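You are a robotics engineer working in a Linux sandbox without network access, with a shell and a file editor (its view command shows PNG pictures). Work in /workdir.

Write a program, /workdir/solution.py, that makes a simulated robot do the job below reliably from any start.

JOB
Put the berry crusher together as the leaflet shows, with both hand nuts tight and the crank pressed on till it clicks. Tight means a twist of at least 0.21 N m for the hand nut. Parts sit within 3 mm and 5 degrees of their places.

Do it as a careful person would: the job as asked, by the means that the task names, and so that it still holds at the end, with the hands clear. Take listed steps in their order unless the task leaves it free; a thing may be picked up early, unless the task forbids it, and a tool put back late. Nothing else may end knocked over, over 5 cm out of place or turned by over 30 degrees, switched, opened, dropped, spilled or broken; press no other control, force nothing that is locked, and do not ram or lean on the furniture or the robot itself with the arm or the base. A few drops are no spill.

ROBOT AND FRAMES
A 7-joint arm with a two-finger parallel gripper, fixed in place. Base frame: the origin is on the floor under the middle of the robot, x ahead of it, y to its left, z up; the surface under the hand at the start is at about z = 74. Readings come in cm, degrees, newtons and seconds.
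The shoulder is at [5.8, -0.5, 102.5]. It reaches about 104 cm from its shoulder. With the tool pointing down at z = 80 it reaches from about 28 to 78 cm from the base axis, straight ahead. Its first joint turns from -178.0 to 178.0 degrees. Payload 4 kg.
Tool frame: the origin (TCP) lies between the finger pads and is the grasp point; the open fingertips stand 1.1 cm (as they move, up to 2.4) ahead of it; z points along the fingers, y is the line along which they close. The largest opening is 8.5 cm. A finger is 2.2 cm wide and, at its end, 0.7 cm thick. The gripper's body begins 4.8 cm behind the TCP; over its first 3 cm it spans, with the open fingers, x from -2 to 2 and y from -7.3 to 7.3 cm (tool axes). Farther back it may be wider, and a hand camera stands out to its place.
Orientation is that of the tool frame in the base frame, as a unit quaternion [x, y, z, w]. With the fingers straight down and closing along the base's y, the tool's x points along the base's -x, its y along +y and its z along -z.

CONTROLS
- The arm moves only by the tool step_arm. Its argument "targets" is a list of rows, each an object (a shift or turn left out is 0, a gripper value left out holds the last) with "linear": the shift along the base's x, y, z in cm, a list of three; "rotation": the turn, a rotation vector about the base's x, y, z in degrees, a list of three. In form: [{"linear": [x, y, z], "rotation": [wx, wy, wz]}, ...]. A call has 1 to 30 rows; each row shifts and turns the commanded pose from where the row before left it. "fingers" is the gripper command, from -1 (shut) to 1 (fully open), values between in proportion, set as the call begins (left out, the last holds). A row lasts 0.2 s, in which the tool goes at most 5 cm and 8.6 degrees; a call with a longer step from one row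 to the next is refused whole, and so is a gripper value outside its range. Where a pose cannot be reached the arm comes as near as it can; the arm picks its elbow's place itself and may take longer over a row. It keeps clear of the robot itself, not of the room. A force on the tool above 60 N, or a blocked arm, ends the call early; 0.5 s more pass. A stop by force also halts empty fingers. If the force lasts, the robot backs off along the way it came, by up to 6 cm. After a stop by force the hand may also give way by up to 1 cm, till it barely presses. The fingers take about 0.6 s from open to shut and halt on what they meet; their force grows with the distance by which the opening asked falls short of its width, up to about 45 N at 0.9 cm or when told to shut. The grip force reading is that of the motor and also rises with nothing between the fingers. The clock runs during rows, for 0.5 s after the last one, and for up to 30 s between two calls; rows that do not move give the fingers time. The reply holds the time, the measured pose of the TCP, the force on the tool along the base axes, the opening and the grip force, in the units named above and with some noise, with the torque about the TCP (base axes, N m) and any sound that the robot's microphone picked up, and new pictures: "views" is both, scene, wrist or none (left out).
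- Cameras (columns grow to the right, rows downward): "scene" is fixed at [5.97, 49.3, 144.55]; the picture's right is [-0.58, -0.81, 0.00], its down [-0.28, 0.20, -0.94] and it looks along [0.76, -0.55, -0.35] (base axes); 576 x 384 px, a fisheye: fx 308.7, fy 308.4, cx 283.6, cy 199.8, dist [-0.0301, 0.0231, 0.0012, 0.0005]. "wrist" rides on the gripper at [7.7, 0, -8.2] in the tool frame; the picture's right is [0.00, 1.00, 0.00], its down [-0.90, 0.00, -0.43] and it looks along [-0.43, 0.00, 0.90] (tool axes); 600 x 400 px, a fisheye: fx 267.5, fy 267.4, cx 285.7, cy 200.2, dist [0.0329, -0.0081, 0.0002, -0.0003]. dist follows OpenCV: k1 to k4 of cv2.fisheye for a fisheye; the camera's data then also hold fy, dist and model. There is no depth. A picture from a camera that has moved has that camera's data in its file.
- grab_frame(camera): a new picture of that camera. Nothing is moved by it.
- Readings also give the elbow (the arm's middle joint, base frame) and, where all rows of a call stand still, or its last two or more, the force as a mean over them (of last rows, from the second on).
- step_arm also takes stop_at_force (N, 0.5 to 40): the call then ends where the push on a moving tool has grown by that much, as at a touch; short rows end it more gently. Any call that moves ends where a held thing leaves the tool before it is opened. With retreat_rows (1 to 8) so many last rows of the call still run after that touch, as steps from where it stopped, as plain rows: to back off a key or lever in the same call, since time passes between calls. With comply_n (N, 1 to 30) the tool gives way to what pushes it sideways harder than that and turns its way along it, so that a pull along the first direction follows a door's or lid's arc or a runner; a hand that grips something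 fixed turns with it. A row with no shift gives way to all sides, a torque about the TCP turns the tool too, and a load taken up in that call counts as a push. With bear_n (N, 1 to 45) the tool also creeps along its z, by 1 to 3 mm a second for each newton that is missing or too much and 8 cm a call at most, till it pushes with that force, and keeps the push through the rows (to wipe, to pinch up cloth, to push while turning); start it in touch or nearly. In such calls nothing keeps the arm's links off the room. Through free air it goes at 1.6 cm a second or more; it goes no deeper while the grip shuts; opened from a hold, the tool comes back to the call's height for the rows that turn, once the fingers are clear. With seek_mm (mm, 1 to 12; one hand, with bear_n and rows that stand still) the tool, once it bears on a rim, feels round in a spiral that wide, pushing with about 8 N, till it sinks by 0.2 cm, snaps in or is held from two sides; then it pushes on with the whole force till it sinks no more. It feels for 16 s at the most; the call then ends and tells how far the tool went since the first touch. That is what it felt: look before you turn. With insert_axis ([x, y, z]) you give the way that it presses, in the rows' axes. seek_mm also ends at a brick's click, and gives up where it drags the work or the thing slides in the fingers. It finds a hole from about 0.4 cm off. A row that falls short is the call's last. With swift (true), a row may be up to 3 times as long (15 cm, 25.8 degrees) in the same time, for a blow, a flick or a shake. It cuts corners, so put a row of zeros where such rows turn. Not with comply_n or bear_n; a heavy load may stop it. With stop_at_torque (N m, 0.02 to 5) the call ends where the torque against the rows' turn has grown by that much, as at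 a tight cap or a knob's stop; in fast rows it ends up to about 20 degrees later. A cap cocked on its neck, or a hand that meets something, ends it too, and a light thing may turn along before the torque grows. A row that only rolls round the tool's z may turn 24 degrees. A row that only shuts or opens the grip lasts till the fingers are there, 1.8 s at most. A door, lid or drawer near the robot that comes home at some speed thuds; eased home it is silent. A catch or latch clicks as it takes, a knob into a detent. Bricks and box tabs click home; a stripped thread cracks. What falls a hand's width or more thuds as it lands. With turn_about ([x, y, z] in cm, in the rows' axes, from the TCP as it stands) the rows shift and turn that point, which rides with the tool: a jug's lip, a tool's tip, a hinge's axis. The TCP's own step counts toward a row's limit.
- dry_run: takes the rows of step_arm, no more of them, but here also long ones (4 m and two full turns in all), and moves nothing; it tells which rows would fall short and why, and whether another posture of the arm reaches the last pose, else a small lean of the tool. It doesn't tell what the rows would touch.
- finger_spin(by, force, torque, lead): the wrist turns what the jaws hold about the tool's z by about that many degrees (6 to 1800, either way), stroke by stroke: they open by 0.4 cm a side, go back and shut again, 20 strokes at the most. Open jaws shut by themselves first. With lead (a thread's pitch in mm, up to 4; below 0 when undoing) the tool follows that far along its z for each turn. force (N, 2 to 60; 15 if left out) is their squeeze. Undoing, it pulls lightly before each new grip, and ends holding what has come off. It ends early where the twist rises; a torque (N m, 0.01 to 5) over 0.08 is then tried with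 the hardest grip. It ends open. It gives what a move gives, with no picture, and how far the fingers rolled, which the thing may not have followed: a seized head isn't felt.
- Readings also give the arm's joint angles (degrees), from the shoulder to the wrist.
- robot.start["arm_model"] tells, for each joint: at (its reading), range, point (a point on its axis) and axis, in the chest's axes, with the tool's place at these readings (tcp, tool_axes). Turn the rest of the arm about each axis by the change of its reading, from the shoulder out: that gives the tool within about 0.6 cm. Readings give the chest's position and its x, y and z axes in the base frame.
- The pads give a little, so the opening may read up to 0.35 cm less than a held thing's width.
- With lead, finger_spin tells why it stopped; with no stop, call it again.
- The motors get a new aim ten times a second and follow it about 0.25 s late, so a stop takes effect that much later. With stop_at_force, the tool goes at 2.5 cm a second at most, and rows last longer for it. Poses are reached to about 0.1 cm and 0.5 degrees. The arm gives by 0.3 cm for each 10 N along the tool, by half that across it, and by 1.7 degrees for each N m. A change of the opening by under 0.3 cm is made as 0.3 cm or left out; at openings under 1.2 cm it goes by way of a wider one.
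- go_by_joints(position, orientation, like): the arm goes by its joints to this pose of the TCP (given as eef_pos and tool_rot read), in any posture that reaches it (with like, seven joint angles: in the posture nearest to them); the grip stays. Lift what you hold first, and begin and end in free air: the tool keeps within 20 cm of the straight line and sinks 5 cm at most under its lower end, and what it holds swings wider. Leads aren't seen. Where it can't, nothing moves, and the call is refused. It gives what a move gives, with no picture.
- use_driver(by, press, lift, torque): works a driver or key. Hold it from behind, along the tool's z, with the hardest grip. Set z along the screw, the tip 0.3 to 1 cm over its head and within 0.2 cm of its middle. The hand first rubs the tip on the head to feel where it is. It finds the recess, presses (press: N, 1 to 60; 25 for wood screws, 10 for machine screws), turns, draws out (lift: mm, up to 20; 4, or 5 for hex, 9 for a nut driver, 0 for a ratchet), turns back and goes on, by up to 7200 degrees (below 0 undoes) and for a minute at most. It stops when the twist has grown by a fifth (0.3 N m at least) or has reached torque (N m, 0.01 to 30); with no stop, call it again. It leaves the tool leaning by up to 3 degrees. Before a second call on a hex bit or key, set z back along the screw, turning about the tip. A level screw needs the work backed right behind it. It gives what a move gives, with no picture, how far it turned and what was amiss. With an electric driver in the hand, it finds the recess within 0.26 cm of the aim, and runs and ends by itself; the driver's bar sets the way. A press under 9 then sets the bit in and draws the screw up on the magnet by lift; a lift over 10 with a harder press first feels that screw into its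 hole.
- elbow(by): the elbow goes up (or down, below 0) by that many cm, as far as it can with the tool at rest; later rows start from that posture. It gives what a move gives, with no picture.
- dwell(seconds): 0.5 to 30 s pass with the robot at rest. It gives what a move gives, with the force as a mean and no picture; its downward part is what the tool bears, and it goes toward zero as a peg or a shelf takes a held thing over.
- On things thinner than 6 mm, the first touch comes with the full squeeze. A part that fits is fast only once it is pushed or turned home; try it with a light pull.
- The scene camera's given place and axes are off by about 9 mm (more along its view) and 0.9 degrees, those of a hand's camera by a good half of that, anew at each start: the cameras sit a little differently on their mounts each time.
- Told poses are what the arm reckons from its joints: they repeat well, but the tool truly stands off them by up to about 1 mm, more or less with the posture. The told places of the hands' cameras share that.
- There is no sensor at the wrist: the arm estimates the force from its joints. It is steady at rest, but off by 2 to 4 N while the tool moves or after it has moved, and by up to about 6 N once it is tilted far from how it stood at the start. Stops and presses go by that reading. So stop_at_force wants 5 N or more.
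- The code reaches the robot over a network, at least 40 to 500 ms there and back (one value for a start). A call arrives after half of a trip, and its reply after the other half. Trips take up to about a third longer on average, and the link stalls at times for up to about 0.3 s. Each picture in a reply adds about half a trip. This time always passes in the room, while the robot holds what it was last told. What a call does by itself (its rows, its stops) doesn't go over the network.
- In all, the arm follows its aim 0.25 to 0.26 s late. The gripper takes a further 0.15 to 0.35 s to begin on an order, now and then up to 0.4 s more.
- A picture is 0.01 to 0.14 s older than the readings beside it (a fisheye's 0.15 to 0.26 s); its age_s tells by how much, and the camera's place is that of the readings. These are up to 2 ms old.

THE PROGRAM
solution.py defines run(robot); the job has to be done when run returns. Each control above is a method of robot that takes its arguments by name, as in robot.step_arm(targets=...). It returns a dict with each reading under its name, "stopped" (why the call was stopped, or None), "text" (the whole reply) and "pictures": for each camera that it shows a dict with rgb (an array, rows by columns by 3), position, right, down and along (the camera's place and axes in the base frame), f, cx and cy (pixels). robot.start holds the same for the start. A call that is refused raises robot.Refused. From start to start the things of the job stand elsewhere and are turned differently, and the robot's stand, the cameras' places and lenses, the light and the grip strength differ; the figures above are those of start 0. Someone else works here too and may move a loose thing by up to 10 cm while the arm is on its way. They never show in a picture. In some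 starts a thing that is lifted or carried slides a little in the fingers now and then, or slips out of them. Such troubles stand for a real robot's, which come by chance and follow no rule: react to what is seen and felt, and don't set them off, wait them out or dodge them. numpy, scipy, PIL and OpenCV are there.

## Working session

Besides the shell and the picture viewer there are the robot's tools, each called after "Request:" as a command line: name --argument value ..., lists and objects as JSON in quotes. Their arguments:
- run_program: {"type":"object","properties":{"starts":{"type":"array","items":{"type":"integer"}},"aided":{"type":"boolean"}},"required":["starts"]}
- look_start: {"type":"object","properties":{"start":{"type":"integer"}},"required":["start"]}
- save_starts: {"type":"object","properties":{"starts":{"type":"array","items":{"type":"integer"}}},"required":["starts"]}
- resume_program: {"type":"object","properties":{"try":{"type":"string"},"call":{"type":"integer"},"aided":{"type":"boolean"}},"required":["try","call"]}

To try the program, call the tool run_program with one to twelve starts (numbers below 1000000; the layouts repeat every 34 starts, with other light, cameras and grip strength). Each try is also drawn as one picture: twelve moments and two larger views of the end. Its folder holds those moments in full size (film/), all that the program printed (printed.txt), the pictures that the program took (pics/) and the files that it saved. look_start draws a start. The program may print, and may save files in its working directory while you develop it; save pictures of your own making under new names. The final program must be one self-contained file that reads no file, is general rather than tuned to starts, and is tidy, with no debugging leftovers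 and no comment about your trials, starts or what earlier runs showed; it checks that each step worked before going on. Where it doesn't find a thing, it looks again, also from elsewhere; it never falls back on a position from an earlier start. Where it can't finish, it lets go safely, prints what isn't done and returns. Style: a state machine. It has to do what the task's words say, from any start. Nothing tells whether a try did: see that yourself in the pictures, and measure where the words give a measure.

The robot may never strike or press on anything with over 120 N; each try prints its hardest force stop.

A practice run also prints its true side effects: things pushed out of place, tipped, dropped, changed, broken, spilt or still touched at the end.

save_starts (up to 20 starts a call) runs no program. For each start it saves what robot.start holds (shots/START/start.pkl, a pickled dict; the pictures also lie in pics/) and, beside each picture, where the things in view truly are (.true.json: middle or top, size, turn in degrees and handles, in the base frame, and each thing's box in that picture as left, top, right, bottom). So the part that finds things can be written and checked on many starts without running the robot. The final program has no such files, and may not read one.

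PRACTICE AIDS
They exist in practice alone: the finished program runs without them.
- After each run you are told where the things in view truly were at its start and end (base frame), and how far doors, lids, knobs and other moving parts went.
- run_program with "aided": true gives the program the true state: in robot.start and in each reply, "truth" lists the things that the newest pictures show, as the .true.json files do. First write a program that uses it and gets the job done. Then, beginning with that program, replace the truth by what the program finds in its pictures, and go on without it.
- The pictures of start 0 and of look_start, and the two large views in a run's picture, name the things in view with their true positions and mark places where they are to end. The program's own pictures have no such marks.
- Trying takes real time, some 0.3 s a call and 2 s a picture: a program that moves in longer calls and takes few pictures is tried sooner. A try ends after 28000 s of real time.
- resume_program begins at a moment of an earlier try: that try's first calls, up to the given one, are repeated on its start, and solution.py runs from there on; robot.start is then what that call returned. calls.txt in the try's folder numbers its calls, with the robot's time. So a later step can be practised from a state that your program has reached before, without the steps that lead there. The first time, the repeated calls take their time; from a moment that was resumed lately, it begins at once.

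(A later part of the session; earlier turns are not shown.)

```bash
cd /workdir; ls; wc -l src/*.py; cat build.sh; cat dev/resume.txt; cat dev/t_log.py; cat dev/t_drop.py
```

```text
__pycache__
build.sh
dev
pics
runs
shots
solution.py
src
start0
   210 src/a_geometry.py
   152 src/b_models.py
   351 src/c_vision.py
   217 src/d_arm.py
   326 src/e_scene.py
   246 src/f_plan.py
   494 src/g_task.py
  1996 total
#!/bin/bash
# build.sh [extra dev file ...]: solution.py from src/ (+ dev tails)
cd /workdir; cat src/*.py "$@" > solution.py; python3 -m py_compile solution.py
022_start22 207 choose
globals().update(STOP_AFTER=4); job.to_do[:]=STEPS[3:]; job.tries.clear(); job.tries[11,'finding a grasp of the bearing']=1


# ===== development logging (not part of the final program)
import pickle,time,traceback
np.set_printoptions(suppress=True,precision=2,linewidth=200)
STOP_AFTER=None; LOG=[]; VERBOSE=True; LINES=[]; CALLS=[]
def say(*a): LINES.append(' '.join(str(x) for x in a))
def d6(A,B):
    "B relative to A, in A's axes"
    D=inv(A)@B; return '%s %s'%(D[:3,3].round(2),rotvec(D).round(1))
class Spy:
    def __init__(s,robot): s._r=robot; s.start=robot.start; s.Refused=robot.Refused; s.n=0; s.job=None
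    def __getattr__(s,name):
        def f(**k):
            try: r=getattr(s._r,name)(**k)
            except s.Refused as e: say('    REFUSED',name,str(e)[:300]); raise
            s.n+=1; j=s.job
            CALLS.append((s.n,name,k,{a:b for a,b in r.items() if a not in('pictures','truth')}))
            extra={a:round(b,2) if isinstance(b,float) else b for a,b in k.items() if a not in('targets','position','orientation','like')}
            if r.get('stopped') or name not in ('step_arm','elbow','go_by_joints') or any(a in k for a in('stop_at_force','bear_n','comply_n','fingers','stop_at_torque')) or name!='elbow' and any(w in r['text'] for w in('heard','sound','thud','click','reach')):
                say('    #%d'%s.n,name,extra,len(k.get('targets',[])),'z %.2f'%r['eef_pos'][2],'F',r.get('mean force',r['wrist_force']),'Tz',r['wrist_torque'][2],'w',r['width'],'g',r['grip_force'],'|',(r.get('stopped') or '')[:45],' / '.join(l for l in r['text'].splitlines() if not l.startswith(('t:','eef_pos','tool_rot','wrist_','width','grip_force','joint angles','elbow:','chest','mean force','joints allow','stopped in')))[:300])
            if 'wrist' in (r.get('pictures') or {}) and j is not None:
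                LOG.append(dict(n=s.n,state=j.state_name,pic=r['pictures']['wrist'],width=r['width'],truth=r.get('truth'),step=len(j.to_do),in_hand=j.in_hand,thing=None if j.plan is None else j.scene.things.index(j.plan.thing),poses=[t.pose for t in j.scene.things],fitted=[t.fitted for t in j.scene.things]))
            return r
        return f
def _wrap(name):
    f=getattr(Assembly,name)
    def g(self,*a,**k):
        self.state_name=name; t0=time.process_time(); n0=self.arm.robot.n
        if name=='choose' and STOP_AFTER is not None and len(STEPS)-len(self.to_do)>=STOP_AFTER: return None
        say('>',name,'#%d t=%.0f'%(n0,self.arm.reply['t']),self.to_do[0].name if self.to_do else '')
        if name in ODD: EVENTS.append('%s#%d(%s)'%(name,n0,self.to_do[0].name if self.to_do else ''))
        SNAPS.append((n0,name,snapshot(self)))
        if name in HOOKS:
            out=HOOKS[name](self)
            if out: return out
        out=f(self,*a,**k); F=self.scene.frame.pose
        if name=='calibrate_camera': say('  frame',F[:3,3],round(yaw_of(F),2),'mount',d6(self.rig.told,self.rig.camera))
        if name=='survey': say('  missing',[t.name for t in self.scene.missing()],'leaflet',self.scene.leaflet.pose is not None)
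        if name=='choose' and self.plan and self.to_do: p=self.plan; say('  at',p.thing.middle,'final',p.final,'' if p.final else 'up %s -> %s at %s'%(p.thing.pose[2,:3],p.goal[2,:3],p.goal[:3,3]),'lean %.0f/%.0f'%(lean_of(p.pick),lean_of(p.goal@inv(p.in_hand))),'cpu %.1f'%(time.process_time()-t0))
        if name=='grasp' and self.arm.held_width: G=self.plan.in_hand; H=self.in_hand; v=self.arm.view; say('  gripped',(H-G)[:3,3],rotvec(H[:3,:3]@G[:3,:3].T).round(1),'w',self.arm.held_width,np.array(agreement([v],self.thing.model,v.tool@H,self.scene.others(self.thing))))
        if name=='inspect' and self.thing.pose is not None: say('  q %.2f'%quality([self.arm.view],self.thing.model,self.thing.pose,self.scene.others(self.thing)),self.thing.middle,round(yaw_of(self.thing.pose),1))
        if name in('look_for','examine'): t=self.lost; say('  found',None if t.pose is None else (t.middle,t.pose[2,:3],round(yaw_of(t.pose))),'last',t.last_seen,'cpu %.1f'%(time.process_time()-t0))
        if name=='align' and self.plan.final: say('  frame_here',d6(F,self.frame_here),'off',d6(self.tool_at_mouth(),self.arm.tool))
        if name in('insert','set_down','tighten','press'): say('  left %.2f'%self.left_to_go(),'off',d6(self.tool_at(0),self.arm.tool))
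        return out
    g.__name__=name; setattr(Assembly,name,g)
ODD=('drag','look_for','withdraw','dropped','back_off','unjam','set_aside','unscrew'); EVENTS=[]; HOOKS={}
for _n,_f in list(vars(Assembly).items()):
    if callable(_f) and _f.__code__.co_argcount==1 and _n not in('run','left_to_go','tool_hovering','tool_at_mouth'): _wrap(_n)
_mh=Assembly.measure_hold
def _measure(self,view):
    G=self.in_hand; _mh(self,view); H=self.in_hand; c=self.thing.model.centre; ok=apart(G,H).max()>1e-3
    say('  hold slid',ok,view.tool[:3,:3]@(apply(H,c)-apply(G,c)),rotvec(H[:3,:3]@G[:3,:3].T).round(1),np.array(agreement([view],self.thing.model,view.tool@H)),'was %.2f'%agreement([view],self.thing.model,view.tool@G)[0])
    if ok: EVENTS.append('slid#%d(%s %.2f %.0f)'%(self.arm.robot.n,self.thing.name,np.linalg.norm(apply(H,c)-apply(G,c)),apart(H,G)[1]))
Assembly.measure_hold=_measure
_sf=Assembly.seat_fits
def _seat(self,view):
    a,b=_sf(self,view); say('  seated %.2f'%a[0],d6(self.plan.goal,a[1]),'proud %.2f at %.1f'%(b[0],(self.plan.goal-b[1])[:3,3]@self.way))
    if a[0]<max(0.55,b[0]-0.08): EVENTS.append('doubt#%d(%s %.2f %.2f)'%(self.arm.robot.n,self.thing.name,a[0],b[0]))
    return a,b
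Assembly.seat_fits=_seat
SNAPS=[]
def snapshot(j):
    sc=j.scene; ix=lambda t: None if t is None else sc.things.index(t)
    plain={k:v for k,v in vars(j).items() if k not in('arm','scene','kinematics','rig','planner','views','to_do','plan','tries','lost')}
    return dict(plain=plain,left=len(j.to_do),tries=dict(j.tries),plan=None if j.plan is None else (ix(j.plan.thing),tuple(j.plan.grip),*j.plan[2:]),lost=ix(j.lost),held=j.arm.held_width,
        things=[({k:v for k,v in vars(t).items() if k not in('holder','model','home','sides','stances')},ix(t.holder)) for t in sc.things],maps=(sc.cells,sc.bare,sc.top,sc.explained),
        rig=dict(vars(j.rig)),correction=j.arm.correction,commanded=j.arm.commanded,heard=j.arm.heard,pic=len(LOG)-1)
def restore(j,s,d):
    sc=j.scene; vars(j).update(s['plain']); j.to_do=list(STEPS[len(STEPS)-s['left']:]); j.tries=collections.Counter(s['tries'])
    for t,(v,h) in zip(sc.things,s['things']): vars(t).update(v); t.holder=None if h is None else sc.things[h]
    if s['plan']: j.plan=Plan(sc.things[s['plan'][0]],Grip(*s['plan'][1]),*s['plan'][2:])
    j.arm.held_width=s.get('held'); j.lost=None if s.get('lost') is None else sc.things[s['lost']]
    sc.cells,sc.bare,sc.top,sc.explained=(*s['maps'],None)[:4]; vars(j.rig).update(s['rig']); j.arm.correction=s['correction']; j.arm.commanded=s['commanded']; j.arm.heard=s['heard']
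    LOG[:]=d['log'][:s['pic']+1]; j.arm.view=View(j.rig,LOG[-1]['pic'],LOG[-1]['width'])
    j.views=[View(j.rig,e['pic'],e['width']) for e in LOG if e['state'] in('find_frame','calibrate_camera','survey')]
def run(robot):
    import glob
    spy=Spy(robot); state=None; first=robot.start
    if robot.start['t']>0:
        head,*code=open('/workdir/dev/resume.txt').read().splitlines(); run_,n,*want=head.split(); d=pickle.load(open(glob.glob(f'/workdir/runs/{run_}*/log.pkl')[0],'rb'))
        spy.start=first=d['start']; job=Assembly(spy); n0,state,snap=[x for x in d['snaps'] if x[0]==int(n) and (not want or x[1]==want[0])][0]
        restore(job,snap,d); job.arm._note(dict(robot.start,pictures={})); spy.n=n0; SNAPS[:]=[x for x in d['snaps'] if x[0]<n0]; CALLS[:]=d['calls'][:n0]
        if len(want)>1: state=want[1]
        job.first_state=getattr(job,state); exec('\n'.join(code),globals(),dict(job=job))
    else: job=Assembly(spy)
    spy.job=job; job.state_name='start'
    try:
        if state: job.find_frame_,job.find_frame=job.find_frame,vars(job).pop('first_state')
        job.run()
    except Exception as e:
        say(traceback.format_exc()[-900:]); print('FAILED',repr(e)); SNAPS.append((spy.n,'end',snapshot(job)))
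        try: job.arm.look()
        except Exception: pass
    print('left',len(job.to_do),'cpu %.0f'%time.process_time(),*EVENTS)
    open('log.txt','w').write('\n'.join(LINES)+'\n')
    for x in SNAPS:
        for k in('find_frame','find_frame_'): x[2]['plain'].pop(k,None)
    pickle.dump(dict(log=LOG,calls=CALLS,snaps=SNAPS,start=dict(first),camera=job.rig.camera,told=job.rig.told,F=job.scene.frame.pose,colour=job.rig.table_colour),open('log.pkl','wb'))


# ===== development: provoke drops to practise the recovery (not part of the final program)
DROP={'bearing':4,'keeper':2}; KEEP=('bearing','keeper'); _dropped=set()
STEPS=tuple(s for s in STEPS if s.name in KEEP)
def _drop(job):
    t=job.thing; rng=np.random.default_rng(int(abs(job.scene.frame.pose[0,3])*1000)+len(_dropped))
    if not job.plan.final or (id(t) in _dropped) or sum(id(x) in _dropped for x in job.scene.named(t.name))>=DROP.get(t.name,0): return None
    _dropped.add(id(t)); arm=job.arm; T=backed(arm.tool,-Z,rng.choice([1,7])); a=rng.uniform(0,6.28)
    out=rot(Z*job.kinematics.azimuth(T[:3,3]))
    T=job.kinematics.eased(pose(T[:3,3],rot(out@np.array([rng.uniform(-30,30),-rng.uniform(0,30),0]))@T[:3,:3]))
    if job.planner.clearance(T,arm.width,t)<1: T=backed(arm.tool,-Z,8)
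    arm.move(T); arm.open(min(8.5,arm.width+1.5)); say('  PROVOKED',T[:3,3],round(lean_of(T))); raise Dropped
HOOKS['carry']=_drop
```

```bash
cd /workdir; cat src/g_task.py
```

```text
# --------------------------------------------------------- the state machine

class GiveUp(Exception):
    """The job can't be finished."""


class Assembly:
    """Each state is a method that gives the next state."""
    TRAVEL, NUT_TORQUE = 22.0, 0.35
    TURNS = (-55, 0, 55)
    CALIBRATION_VIEWS = ((-100, 10), (-40, -15), (15, 8), (100, 10), (60, -20))
    SURVEY_VIEWS = ((6, -14), (4, -38), (-16, -40), (-18, 0), (-16, 30), (4, 34), (6, 12))

    def __init__(self, robot):
        self.arm = Arm(robot)
        self.kinematics, self.rig = self.arm.kinematics, self.arm.rig
        self.scene = Scene(self.kinematics.shoulder)
        self.planner = Planner(self.kinematics, self.scene)
        self.views = [View(self.rig, robot.start['pictures']['wrist'], self.arm.width)]
        self.to_do = list(STEPS)
        self.plan = self.lost = self.trouble = None
        self.in_hand = self.frame_here = None
        self.felt_home, self.nut_turns, self.tries = False, 0, collections.Counter()

    def run(self):
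        state = self.find_frame
        while state:
            try:
                state = state()
            except Dropped:
                state = self.dropped
            except (Blocked, self.arm.robot.Refused):
                state = self.back_off
            except GiveUp as why:
                state = self.finish if self.trouble or not self.arm.held_width else self.set_aside
                self.trouble = self.trouble or str(why)

    # ---- helpers

    @property
    def step(self):
        return self.to_do[0]

    @property
    def thing(self):
        return self.plan.thing

    @property
    def table_z(self):
        return self.rig.table_z

    def count(self, what, limit):
        """Count an attempt at something within the present step."""
        self.tries[len(self.to_do), what] += 1
        if self.tries[len(self.to_do), what] > limit:
            raise GiveUp(f'{what} did not work in {limit} tries')
        return self.tries[len(self.to_do), what]

    def strictness(self, at_first):
        """How good a fit is asked for: less, when new searches keep ending in the same doubt."""
        return max(at_first - 0.06 * max(0, self.tries[len(self.to_do), 'keeping a part in sight'] - 1), at_first - 0.2)

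    def is_entered(self, T):
        """Whether a part at this pose stands in the mouth of the present step's place, or deeper."""
        return T is not None and apart(T, self.scene.frame.pose @ self.step.place)[0] < self.step.entry + 1

    def travel(self, T, height=None, **options):
        """Go to a pose over the top of everything, and take a picture there."""
        fitted_top = max([apply(t.pose, t.model.vertices)[:, 2].max() for t in self.scene.things if t.fitted] + [0])
        height = max(self.table_z + self.TRAVEL, fitted_top + 8.5) if height is None else height
        return self.arm.travel(T, height, look=True, **options)

    def aimed_at(self, point, heading, pitch, distance):
        """The tool's pose at which the camera looks at a point from that far."""
        turned = pointing_down((0, 0, 0), heading, pitch)
        camera = turned @ self.rig.camera
        return self.kinematics.eased(pose(point - camera[:3, 2] * distance - camera[:3, 3], turned[:3, :3]))

    def overhead(self, azimuth, radius):
        """An easy pose high over the table."""
        position = self.kinematics.shoulder + rot(Z * azimuth) @ X * np.clip(radius, 38, 52)
        return pointing_down([*position[:2], self.table_z + 32], azimuth, -12)

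    def look_over(self, point, heading, height=31.0):
        """A picture from high above a point, or from as near to that as the arm comes."""
        radius = np.clip(self.kinematics.radius(point), 34, 62)
        position = self.kinematics.shoulder + rot(Z * self.kinematics.azimuth(point)) @ X * radius
        T = pointing_down([*position[:2], self.table_z + height], heading, -14)
        return self.travel(self.kinematics.eased(T))

    def aside(self, tool, thing):
        """Between the fingers a board is seen edge-on, so it is looked at from a little toward the frame's middle."""
        across = unit(tool[:3, 1] * [1, 1, 0])
        side = np.sign(across @ (self.scene.frame.pose - tool)[:3, 3]) * (thing.name == 'board')
        return self.kinematics.eased(backed(tool, -side * across, 5.5))

    def green_spot(self, view):
        patches = [p for p, _ in colour_patches(view, 'green', self.table_z + 6, 20)
                   if 25 < self.kinematics.radius(p) < 85]
        if not patches:
            return None
        points = view.on_level(np.argwhere(view.colours['green'] > 0.5)[:, ::-1], self.table_z + 6)
        points = points[np.linalg.norm(points - patches[0], axis=1) < 22]
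        return np.r_[np.percentile(points, [3, 97], axis=0).mean(axis=0)[:2], self.table_z]

    # ---- getting to know the table

    def find_frame(self):
        attempt = self.count('finding the frame', 7)
        spot = self.green_spot(self.views[-1])
        if spot is None:
            spot = self.kinematics.shoulder + rot(Z * 40 * (attempt // 2) * (-1) ** attempt) @ X * 52
        azimuth = self.kinematics.azimuth(spot)
        self.arm.go_by_joints(self.overhead(azimuth, self.kinematics.radius(spot) - 6))
        view = self.arm.look()
        self.views.append(view)
        spot = self.green_spot(view)
        if spot is None:
            return self.find_frame
        self.rig.table_colour = view.table
        find_pads(self.views)
        frame = self.scene.frame
        starts = [pose(spot, azimuth + yaw) for yaw in range(-60, 61, 3)]
        T = search([view], frame.model, starts, level_grid(4, 0.4))[0][1]
        T = refine([view], frame.model, T, (2, 2, 1, 0.1, 0.1, 10), reaches=(6, 5, 4, 3, 2))
        if agreement([view], frame.model, T)[0] < 0.65:
            return self.find_frame
        frame.pose, self.views = T, [view]
        return self.calibrate_camera

    def calibrate_camera(self):
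        frame = self.scene.frame
        for heading, pitch in self.CALIBRATION_VIEWS:
            T = self.aimed_at(apply(frame.pose, (0, 0, 11.5)), yaw_of(frame.pose) + heading, pitch, 22.5)
            self.views.append(self.travel(T, height=0))
        frame.pose = calibrate(self.views, frame.model, frame.pose)
        self.rig.table_z = frame.pose[2, 3]
        return self.survey if agreement(self.views, frame.model, frame.pose)[0] > 0.65 else self.find_frame

    def sweep(self, turn):
        """Pictures of the whole table."""
        frame = self.scene.frame.pose
        return [self.look_over(apply(frame, (x, y, 0)), yaw_of(frame) + turn) for x, y in self.SURVEY_VIEWS]

    def survey(self):
        """Find everything on the table; while something is missing, look again with the hand turned."""
        scene, attempt = self.scene, self.count('surveying the table', 6)
        self.views += self.sweep(self.TURNS[attempt % 3])
        scene.take_stock(self.views)
        return self.survey if scene.missing() and attempt < 3 else self.choose

    def look_for(self):
        """Search for a lost thing round where it was last seen, then all over the table."""
        thing, scene = self.lost, self.scene
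        attempt = self.count(f'finding the {thing.name}', 20)
        near, turn = thing.last_seen if attempt % 4 else None, self.TURNS[attempt % 3]
        if near is None:
            views = self.sweep(turn)
        else:
            views = [self.look_over(near, self.kinematics.azimuth(near) + turn + side, self.TRAVEL + 3)
                     for side in (-60, 60)]
        if thing.home and scene.find_at_home(views, thing, near):
            return self.choose
        if not scene.find(views, thing, near, fallen=True):
            return self.look_for
        return self.examine

    def close_look(self, thing, turn):
        """A free pose from which the camera sees a part from near and from that side; or None."""
        poses = (self.aimed_at(thing.middle, self.kinematics.azimuth(thing.middle) + turn, 8, distance)
                 for distance in (17, 19, 22, 26, 30) if distance > 2.2 * thing.model.radius)
        return next((T for T in poses if self.planner.can_visit(T, self.arm.width)), None)

    def examine(self):
        """Look at a found part from near and from three open sides, to tell how it lies."""
        thing = self.lost
        poses = {turn: T for turn in range(-140, 141, 20) if (T := self.close_look(thing, turn)) is not None}
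        sight = {turn: self.scene.in_sight((T @ self.rig.camera)[:3, 3], thing) for turn, T in poses.items()}
        turns = max(itertools.combinations(poses, 3), default=tuple(poses),
                    key=lambda c: sum(sight[turn] - abs(turn) / 2000 for turn in c) + min(*np.diff(c), 100) / 120)
        views = [self.travel(poses[turn]) for turn in turns]
        return self.choose if not views or self.scene.settle(views, thing) else self.look_for

    # ---- taking a part

    def choose(self):
        if self.trouble or not self.to_do:
            return self.finish
        self.count(f'fitting the {self.step.name}', 24)
        loose = [t for t in self.scene.named(self.step.name) if not t.fitted]
        loose = [t for t in loose if self.is_entered(t.pose)] or loose
        plans = [self.planner.plan(t, self.step) for t in loose if t.pose is not None]
        self.plan = min(plans, key=lambda p: p[0], default=(0, None))[1]
        if self.plan:
            return self.inspect
        attempt = self.count(f'finding a grasp of the {self.step.name}', 9)
        thing = min(loose, key=lambda t: t.pose is not None)
        if thing.pose is None or attempt % 3 == 1:
            return self.lose(thing)
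        self.lost, self.plan = thing, self.planner.clearing(thing) if attempt % 3 == 0 else None
        return self.inspect if self.plan else self.drag

    def drag(self):
        """No grasp has room: draw the part away from what it lies against."""
        arm, thing = self.arm, self.lost
        touch, end = not thing.holder and self.planner.dragging(thing) or (None, None)
        if touch is not None:
            near = backed(touch, touch[:3, 2], 3)
            self.travel(self.kinematics.eased(backed(near, -Z, 7)), opening=0)
            arm.move(near, backed(touch, -Z, 0.6), pace=1.0)
            arm.follow([backed(touch, Z, 1.0)], pace=0.1, stop_at_force=7)
            pressed = backed(arm.aim, Z, 0.3)
            arm.follow([pressed, pose(end[:3, 3] - touch[:3, 3]) @ pressed], pace=0.3, stop_at_force=25)
            arm.move(backed(arm.tool, arm.tool[:3, 2], 5), pace=1.0)
            arm.open(FULL_OPENING / 2)
        return self.lose(thing)

    def lose(self, thing):
        self.count('keeping a part in sight', 14)
        self.scene.forget(thing)
        self.lost = thing
        return self.look_for

    def inspect(self):
        """Look at the part from above and from near, since it or a neighbour may have been moved."""
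        arm, scene, thing, seen = self.arm, self.scene, self.thing, False
        for from_above in (True, False):
            pick, before = self.plan.pick, thing.pose
            near = backed(pick, pick[:3, 2], 6)
            if from_above:
                above = pose([*near[:2, 3], max(near[2, 3], self.table_z + self.TRAVEL)], near[:3, :3])
                above = self.kinematics.eased(above)
                view = self.travel(self.aside(above, thing), opening=self.plan.grip.opening)
                moved = [t for t in scene.loose() if t is not thing and scene.seems_gone(view, t)
                         and np.linalg.norm(t.middle - thing.middle) < t.model.radius + 18]
                for other in moved:
                    scene.find_again([view], other, other.middle)
                if moved and not self.planner.can_pick(thing, self.plan.grip, pick):
                    return self.choose
            else:
                view = arm.move(above, near, look=True)
            seen = scene.confirm([view], thing, self.strictness(0.56 if seen else 0.68), just_seen=seen)
            if not seen and (scene.seems_gone(view, thing) if from_above
                             else scene.in_sight(view.camera[:3, 3], thing) > 0.3):
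                return self.lose(thing)
            self.plan = self.plan._replace(pick=thing.pose @ inv(before) @ pick)
        return self.grasp

    def grasp(self):
        arm, plan, thing = self.arm, self.plan, self.thing
        arm.move(backed(plan.pick, plan.pick[:3, 2], 3.5), pace=1.0)
        arm.follow([plan.pick], pace=0.5, stop_at_force=10)
        if apart(arm.tool, plan.pick)[0] > 0.3:
            return self.withdraw
        view = arm.look(opening=0)
        if not -0.45 < arm.width - plan.grip.width < (0.25 if plan.final else 0.7):
            return self.withdraw
        T = view.tool @ plan.in_hand
        T[2, 3] = thing.pose[2, 3]
        others = self.scene.others(thing)
        T = refine([view], thing.model, T, (0.15, 0.15, 0.005, 0.15, 0.15, 0.3), others)
        if plan.final and agreement([view], thing.model, T, others)[0] < self.strictness(0.6):
            return self.withdraw
        way_in = -Z if thing.holder else arm.aim[:3, 2]
        self.in_hand, arm.held_width, thing.holder = inv(view.tool) @ T, arm.width, None
        if plan.final and self.is_entered(thing.pose):
            return self.insert
        arm.move(backed(arm.aim, way_in, 4), pace=1.0)
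        return self.carry

    def withdraw(self):
        """The grasp went wrong: leave the part and look for it anew."""
        self.arm.open(self.plan.grip.opening)
        self.arm.move(backed(self.arm.tool, self.arm.tool[:3, 2], 6), pace=1.3)
        return self.lose(self.thing)

    def measure_hold(self, view):
        """Follow a slide of the part: between the pads it most likely sinks, but may shift and turn in their plane."""
        model, held, across = self.thing.model, view.tool @ self.in_hand, view.tool[:3, 1]
        down = unit(across * across[2] - Z)
        axes = np.array([np.cross(across, down), across, down]).T

        def fit(T, spread, doubt):
            T = refine([view], model, T, spread, axes=axes)
            return agreement([view], model, T)[0] - doubt, T

        sinking, sliding = (0.01, 0.01, 0.3, 0.1, 0.1, 0.1), (0.3, 0.02, 0.3, 0.2, 5, 0.2)
        options = [(agreement([view], model, held)[0], held), fit(held, sliding, 0.18)]
        options += [fit(backed(held, down, -sunk), sinking, 0.08) for sunk in (0, 0.3, 0.6, 0.9)]
        if best_of(options)[0] < 0.62:
            starts = [view.tool @ pose(turn=rot(Y * angle)) @ self.in_hand for angle in range(-45, 46, 3)]
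            shifts = level_grid(2.0, 0.1)[:, [0, 2, 1]] @ axes.T
            options += [fit(T, sliding, 0.25) for _, T in search([view], model, starts, shifts)[:4]]
        self.in_hand = inv(view.tool) @ best_of(options)[1]

    def dropped(self):
        self.thing.pose = self.arm.tool @ self.in_hand
        if self.plan.final and self.is_entered(self.thing.pose):
            return self.release
        self.arm.open(FULL_OPENING / 2)
        return self.finish if self.trouble else self.lose(self.thing)

    def back_off(self):
        """A move went wrong: rise, and take up the step anew. A part that sticks in its place is let go."""
        arm, kinematics = self.arm, self.kinematics
        self.count('moving freely', 5)
        stuck = arm.follow([backed(arm.tool, -Z, 4)], pace=1.0, stop_at_force=25)
        if stuck and arm.held_width and self.is_entered(arm.tool @ self.in_hand):
            return self.release
        arm.follow([kinematics.eased(backed(arm.tool, -Z, 4))], pace=1.0, stop_at_force=25)
        if arm.is_cramped:
            arm.go_by_joints(self.overhead(kinematics.azimuth(arm.tool[:3, 3]), kinematics.radius(arm.tool[:3, 3])))
        if arm.held_width:
            return self.carry
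        return self.find_frame if self.scene.cells is None else self.choose

    # ---- fitting it

    @property
    def way(self):
        return self.scene.frame.pose[:3, :3] @ self.step.way if self.plan.final else -Z

    def tool_at(self, distance):
        """The tool's pose at which the part is that far before its place."""
        goal = self.frame_here @ inv(self.scene.frame.pose) @ self.plan.goal
        return backed(goal @ inv(self.in_hand), self.way, distance)

    def left_to_go(self):
        return (self.tool_at(0) - self.arm.tool)[:3, 3] @ self.way

    def tool_at_mouth(self):
        return self.tool_at(self.step.entry + 0.45 if self.plan.final else 1.2)

    def tool_hovering(self):
        return backed(self.tool_at_mouth(), -Z, 1.3 if self.way[2] < -0.5 else 3.0)

    def carry(self):
        self.frame_here = self.scene.frame.pose
        self.travel(self.tool_hovering())
        return self.align

    def align(self):
        """Measure the part in the hand and the frame under it, and bring the part to the mouth of its place."""
        frame, view, before = self.scene.frame, self.arm.view, self.in_hand
        self.measure_hold(view)
        slid = apart(before, self.in_hand)
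        if slid[1] > 4 and not self.plan.final:
            return self.set_aside
        if not self.plan.final:
            self.arm.move(self.tool_at_mouth(), pace=0.6)
            return self.set_down
        if (slid > (0.2, 2)).any() \
                and not self.planner.can_fit(self.thing, self.step, self.plan.grip, self.in_hand, self.plan.goal):
            return self.set_aside
        if (slid > (0.5, 4)).any():
            self.count('holding the part still', 8)
            self.arm.move(self.tool_hovering(), pace=0.6, look=True)
            return self.align
        others = [(t.model, t.pose) for t in self.scene.things if t.fitted]
        self.frame_here = refine([view], frame.model, frame.pose, (0.1, 0.1, 0.03, 0.001, 0.001, 0.2),
                                 others + [(self.thing.model, view.tool @ self.in_hand)])
        self.arm.move(self.tool_at_mouth(), pace=0.6)
        return self.insert

    def insert(self):
        """Push the part in: a nut as far as its thread, the crank as far as its catch."""
        arm, step = self.arm, self.step
        goal, enough, slack, force = {'nut': (0.3, 0.95, 0, 6), 'crank': (0.5, 1.2, 0, 16)}.get(
            step.name, (step.short or -0.35, step.short + 0.2, 0.4, 16))
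        for attempt, pace in enumerate((0.3 if slack else 0.15, 0.12, 0.15)):
            if attempt == 2:
                arm.feel_in(self.way)
            arm.follow([backed(arm.aim, self.way, goal - self.left_to_go()) if attempt == 2 else self.tool_at(goal)],
                       pace=pace, stop_at_force=force)
            if attempt == 2 and apart(arm.tool, self.tool_at(0))[1] > 5:
                break
            if self.left_to_go() < enough + slack * (attempt > 0):
                return {'nut': self.tighten, 'crank': self.press}.get(step.name, self.release)
        return self.unjam

    def unjam(self):
        """Draw the part back to measure anew; every other time, grasp it anew too."""
        out = backed(self.arm.tool, self.way, self.step.entry + 0.45 - self.left_to_go())
        self.arm.move(out, self.tool_hovering(), pace=0.6, look=True)
        return self.align if self.count(f'getting the {self.step.name} in', 6) % 2 else self.set_aside

    def set_aside(self):
        """Carry the part to a free spot; one from a holder goes back there if it still lies well in the hand."""
        thing, plan = self.thing, self.plan
        self.count(f'setting the {thing.name} down', 8)
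        back = thing.home and plan.final and apart(plan.in_hand, self.in_hand)[1] < 10
        spot = None if back else self.planner.resting_place(thing, plan.grip, self.in_hand)
        self.plan = plan._replace(goal=thing.pose if spot is None else spot, final=False)
        return self.carry

    def set_down(self):
        self.arm.follow([self.tool_at(-0.3)], pace=0.2, stop_at_force=7)
        return self.release

    def tighten(self):
        """Spin the nut down its stud until the twist has risen."""
        arm = self.arm
        self.count('tightening the nut', 12)
        arm.held_width = None
        reply = arm.call('finger_spin', by=720, force=15, torque=self.NUT_TORQUE, lead=10 * THREAD_PITCH)
        self.nut_turns += reply['fingers rolled'] / 360
        if arm.width < self.plan.grip.width:
            return self.release
        if 'torque asked' in (reply['stopped'] or ''):
            self.felt_home = self.nut_turns > THREAD_TURNS - 2 or self.left_to_go() < 0.4
            return self.release if self.felt_home else self.unscrew
        left = min(self.left_to_go(), (THREAD_TURNS - self.nut_turns) * THREAD_PITCH)
        stud = (self.frame_here @ self.step.place)[:2, 3]
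        arm.move(pose([*stud, self.tool_at(max(left, 0))[2, 3]], arm.aim[:3, :3]), pace=0.2)
        return self.tighten

    def unscrew(self):
        """The nut has bound before its seat: take it off again."""
        arm = self.arm
        self.count('unscrewing the nut', 6)
        arm.call('finger_spin', by=-720, force=30, lead=-10 * THREAD_PITCH)
        if arm.width > self.plan.grip.width + 0.3:
            return self.unscrew
        arm.look(opening=0)
        arm.held_width, self.nut_turns = self.plan.grip.width, 0
        arm.move(backed(arm.tool, -Z, 3), pace=0.5)
        return self.set_aside

    def press(self):
        """Press the crank on until it clicks."""
        arm = self.arm
        arm.heard, start = '', backed(arm.aim, self.way, -self.left_to_go())
        for overshoot in (1.2, 2.2, 3.2):
            arm.follow([backed(start, self.way, -overshoot)], pace=0.15, stop_at_force=40)
            self.felt_home = 'snap' in arm.heard or 'click' in arm.heard
            if self.felt_home:
                arm.move(arm.tool, pace=0.4)
                return self.release
        return self.unjam

    def release(self):
        arm = self.arm
        self.thing.pose = self.plan.goal
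        arm.open(min(FULL_OPENING, max(arm.width, self.plan.grip.width + Planner.RELEASE)))
        arm.move(backed(arm.tool, arm.tool[:3, 2], 5), pace=1.3, look=True)
        if self.plan.final and self.thing.name == 'board':
            self.travel(self.aside(backed(arm.tool, -Z, 3), self.thing), height=0)
        return self.verify if self.plan.final else self.choose

    def seat_fits(self, view):
        """The part as fitted in its place, and at the likeliest spot short of it: two (quality, pose) pairs."""
        thing, fits = self.thing, []
        others = self.scene.others(thing, near=thing.middle, within=5)
        turns = range(-36, 36, 9) if thing.name == 'nut' else [0]
        for proud in np.r_[0, np.arange(0.6, self.step.entry + 0.5, 0.3)]:
            starts = [backed(self.plan.goal @ pose(turn=turn), self.way, proud) for turn in turns]
            T = search([view], thing.model, starts, level_grid(0.1, 0.05), others)[0][1]
            T = refine([view], thing.model, T, (0.05, 0.05, 0.02, 0.5, 0.5, 2), others)
            fits.append((quality([view], thing.model, T, others), T))
        return fits[0], best_of(fits[1:])

    def verify(self):
        """See that the part sits in its place. If it stands proud it is pushed again, if it is gone it is sought."""
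        thing, view = self.thing, self.arm.view
        felt_right, self.felt_home = self.felt_home or thing.name not in ('nut', 'crank'), False
        for turn in (None, -50, 50):
            if turn:
                view = self.look_over(thing.middle, self.kinematics.azimuth(thing.middle) + turn, self.TRAVEL + 3)
            seated, proud = self.seat_fits(view)
            if felt_right and (seated[0] > max(0.55, proud[0] - 0.08) or thing.name == 'crank'):
                thing.fitted, self.nut_turns = True, 0
                self.to_do.pop(0)
                return self.choose
        fit, thing.pose = best_of([seated, proud])
        if fit < FAIR_FIT:
            return self.lose(thing)
        self.count(f'pushing the {thing.name} home', 3)
        self.plan = self.plan._replace(pick=thing.pose @ inv(self.plan.in_hand))
        return self.inspect

    def finish(self):
        with contextlib.suppress(Blocked, Dropped, self.arm.robot.Refused):
            self.arm.open(max(self.arm.width, min(FULL_OPENING, self.arm.width + 1)))
            clear = self.arm.tool
            clear[2, 3] = max(clear[2, 3], self.table_z + 32)
            self.arm.travel(self.kinematics.eased(clear), 0)
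        if self.to_do:
            print(f'Stopped: {self.trouble}. Not fitted:', ', '.join(step.name for step in self.to_do))
        else:
            print('The berry crusher is put together.')


def run(robot):
    Assembly(robot).run()
```

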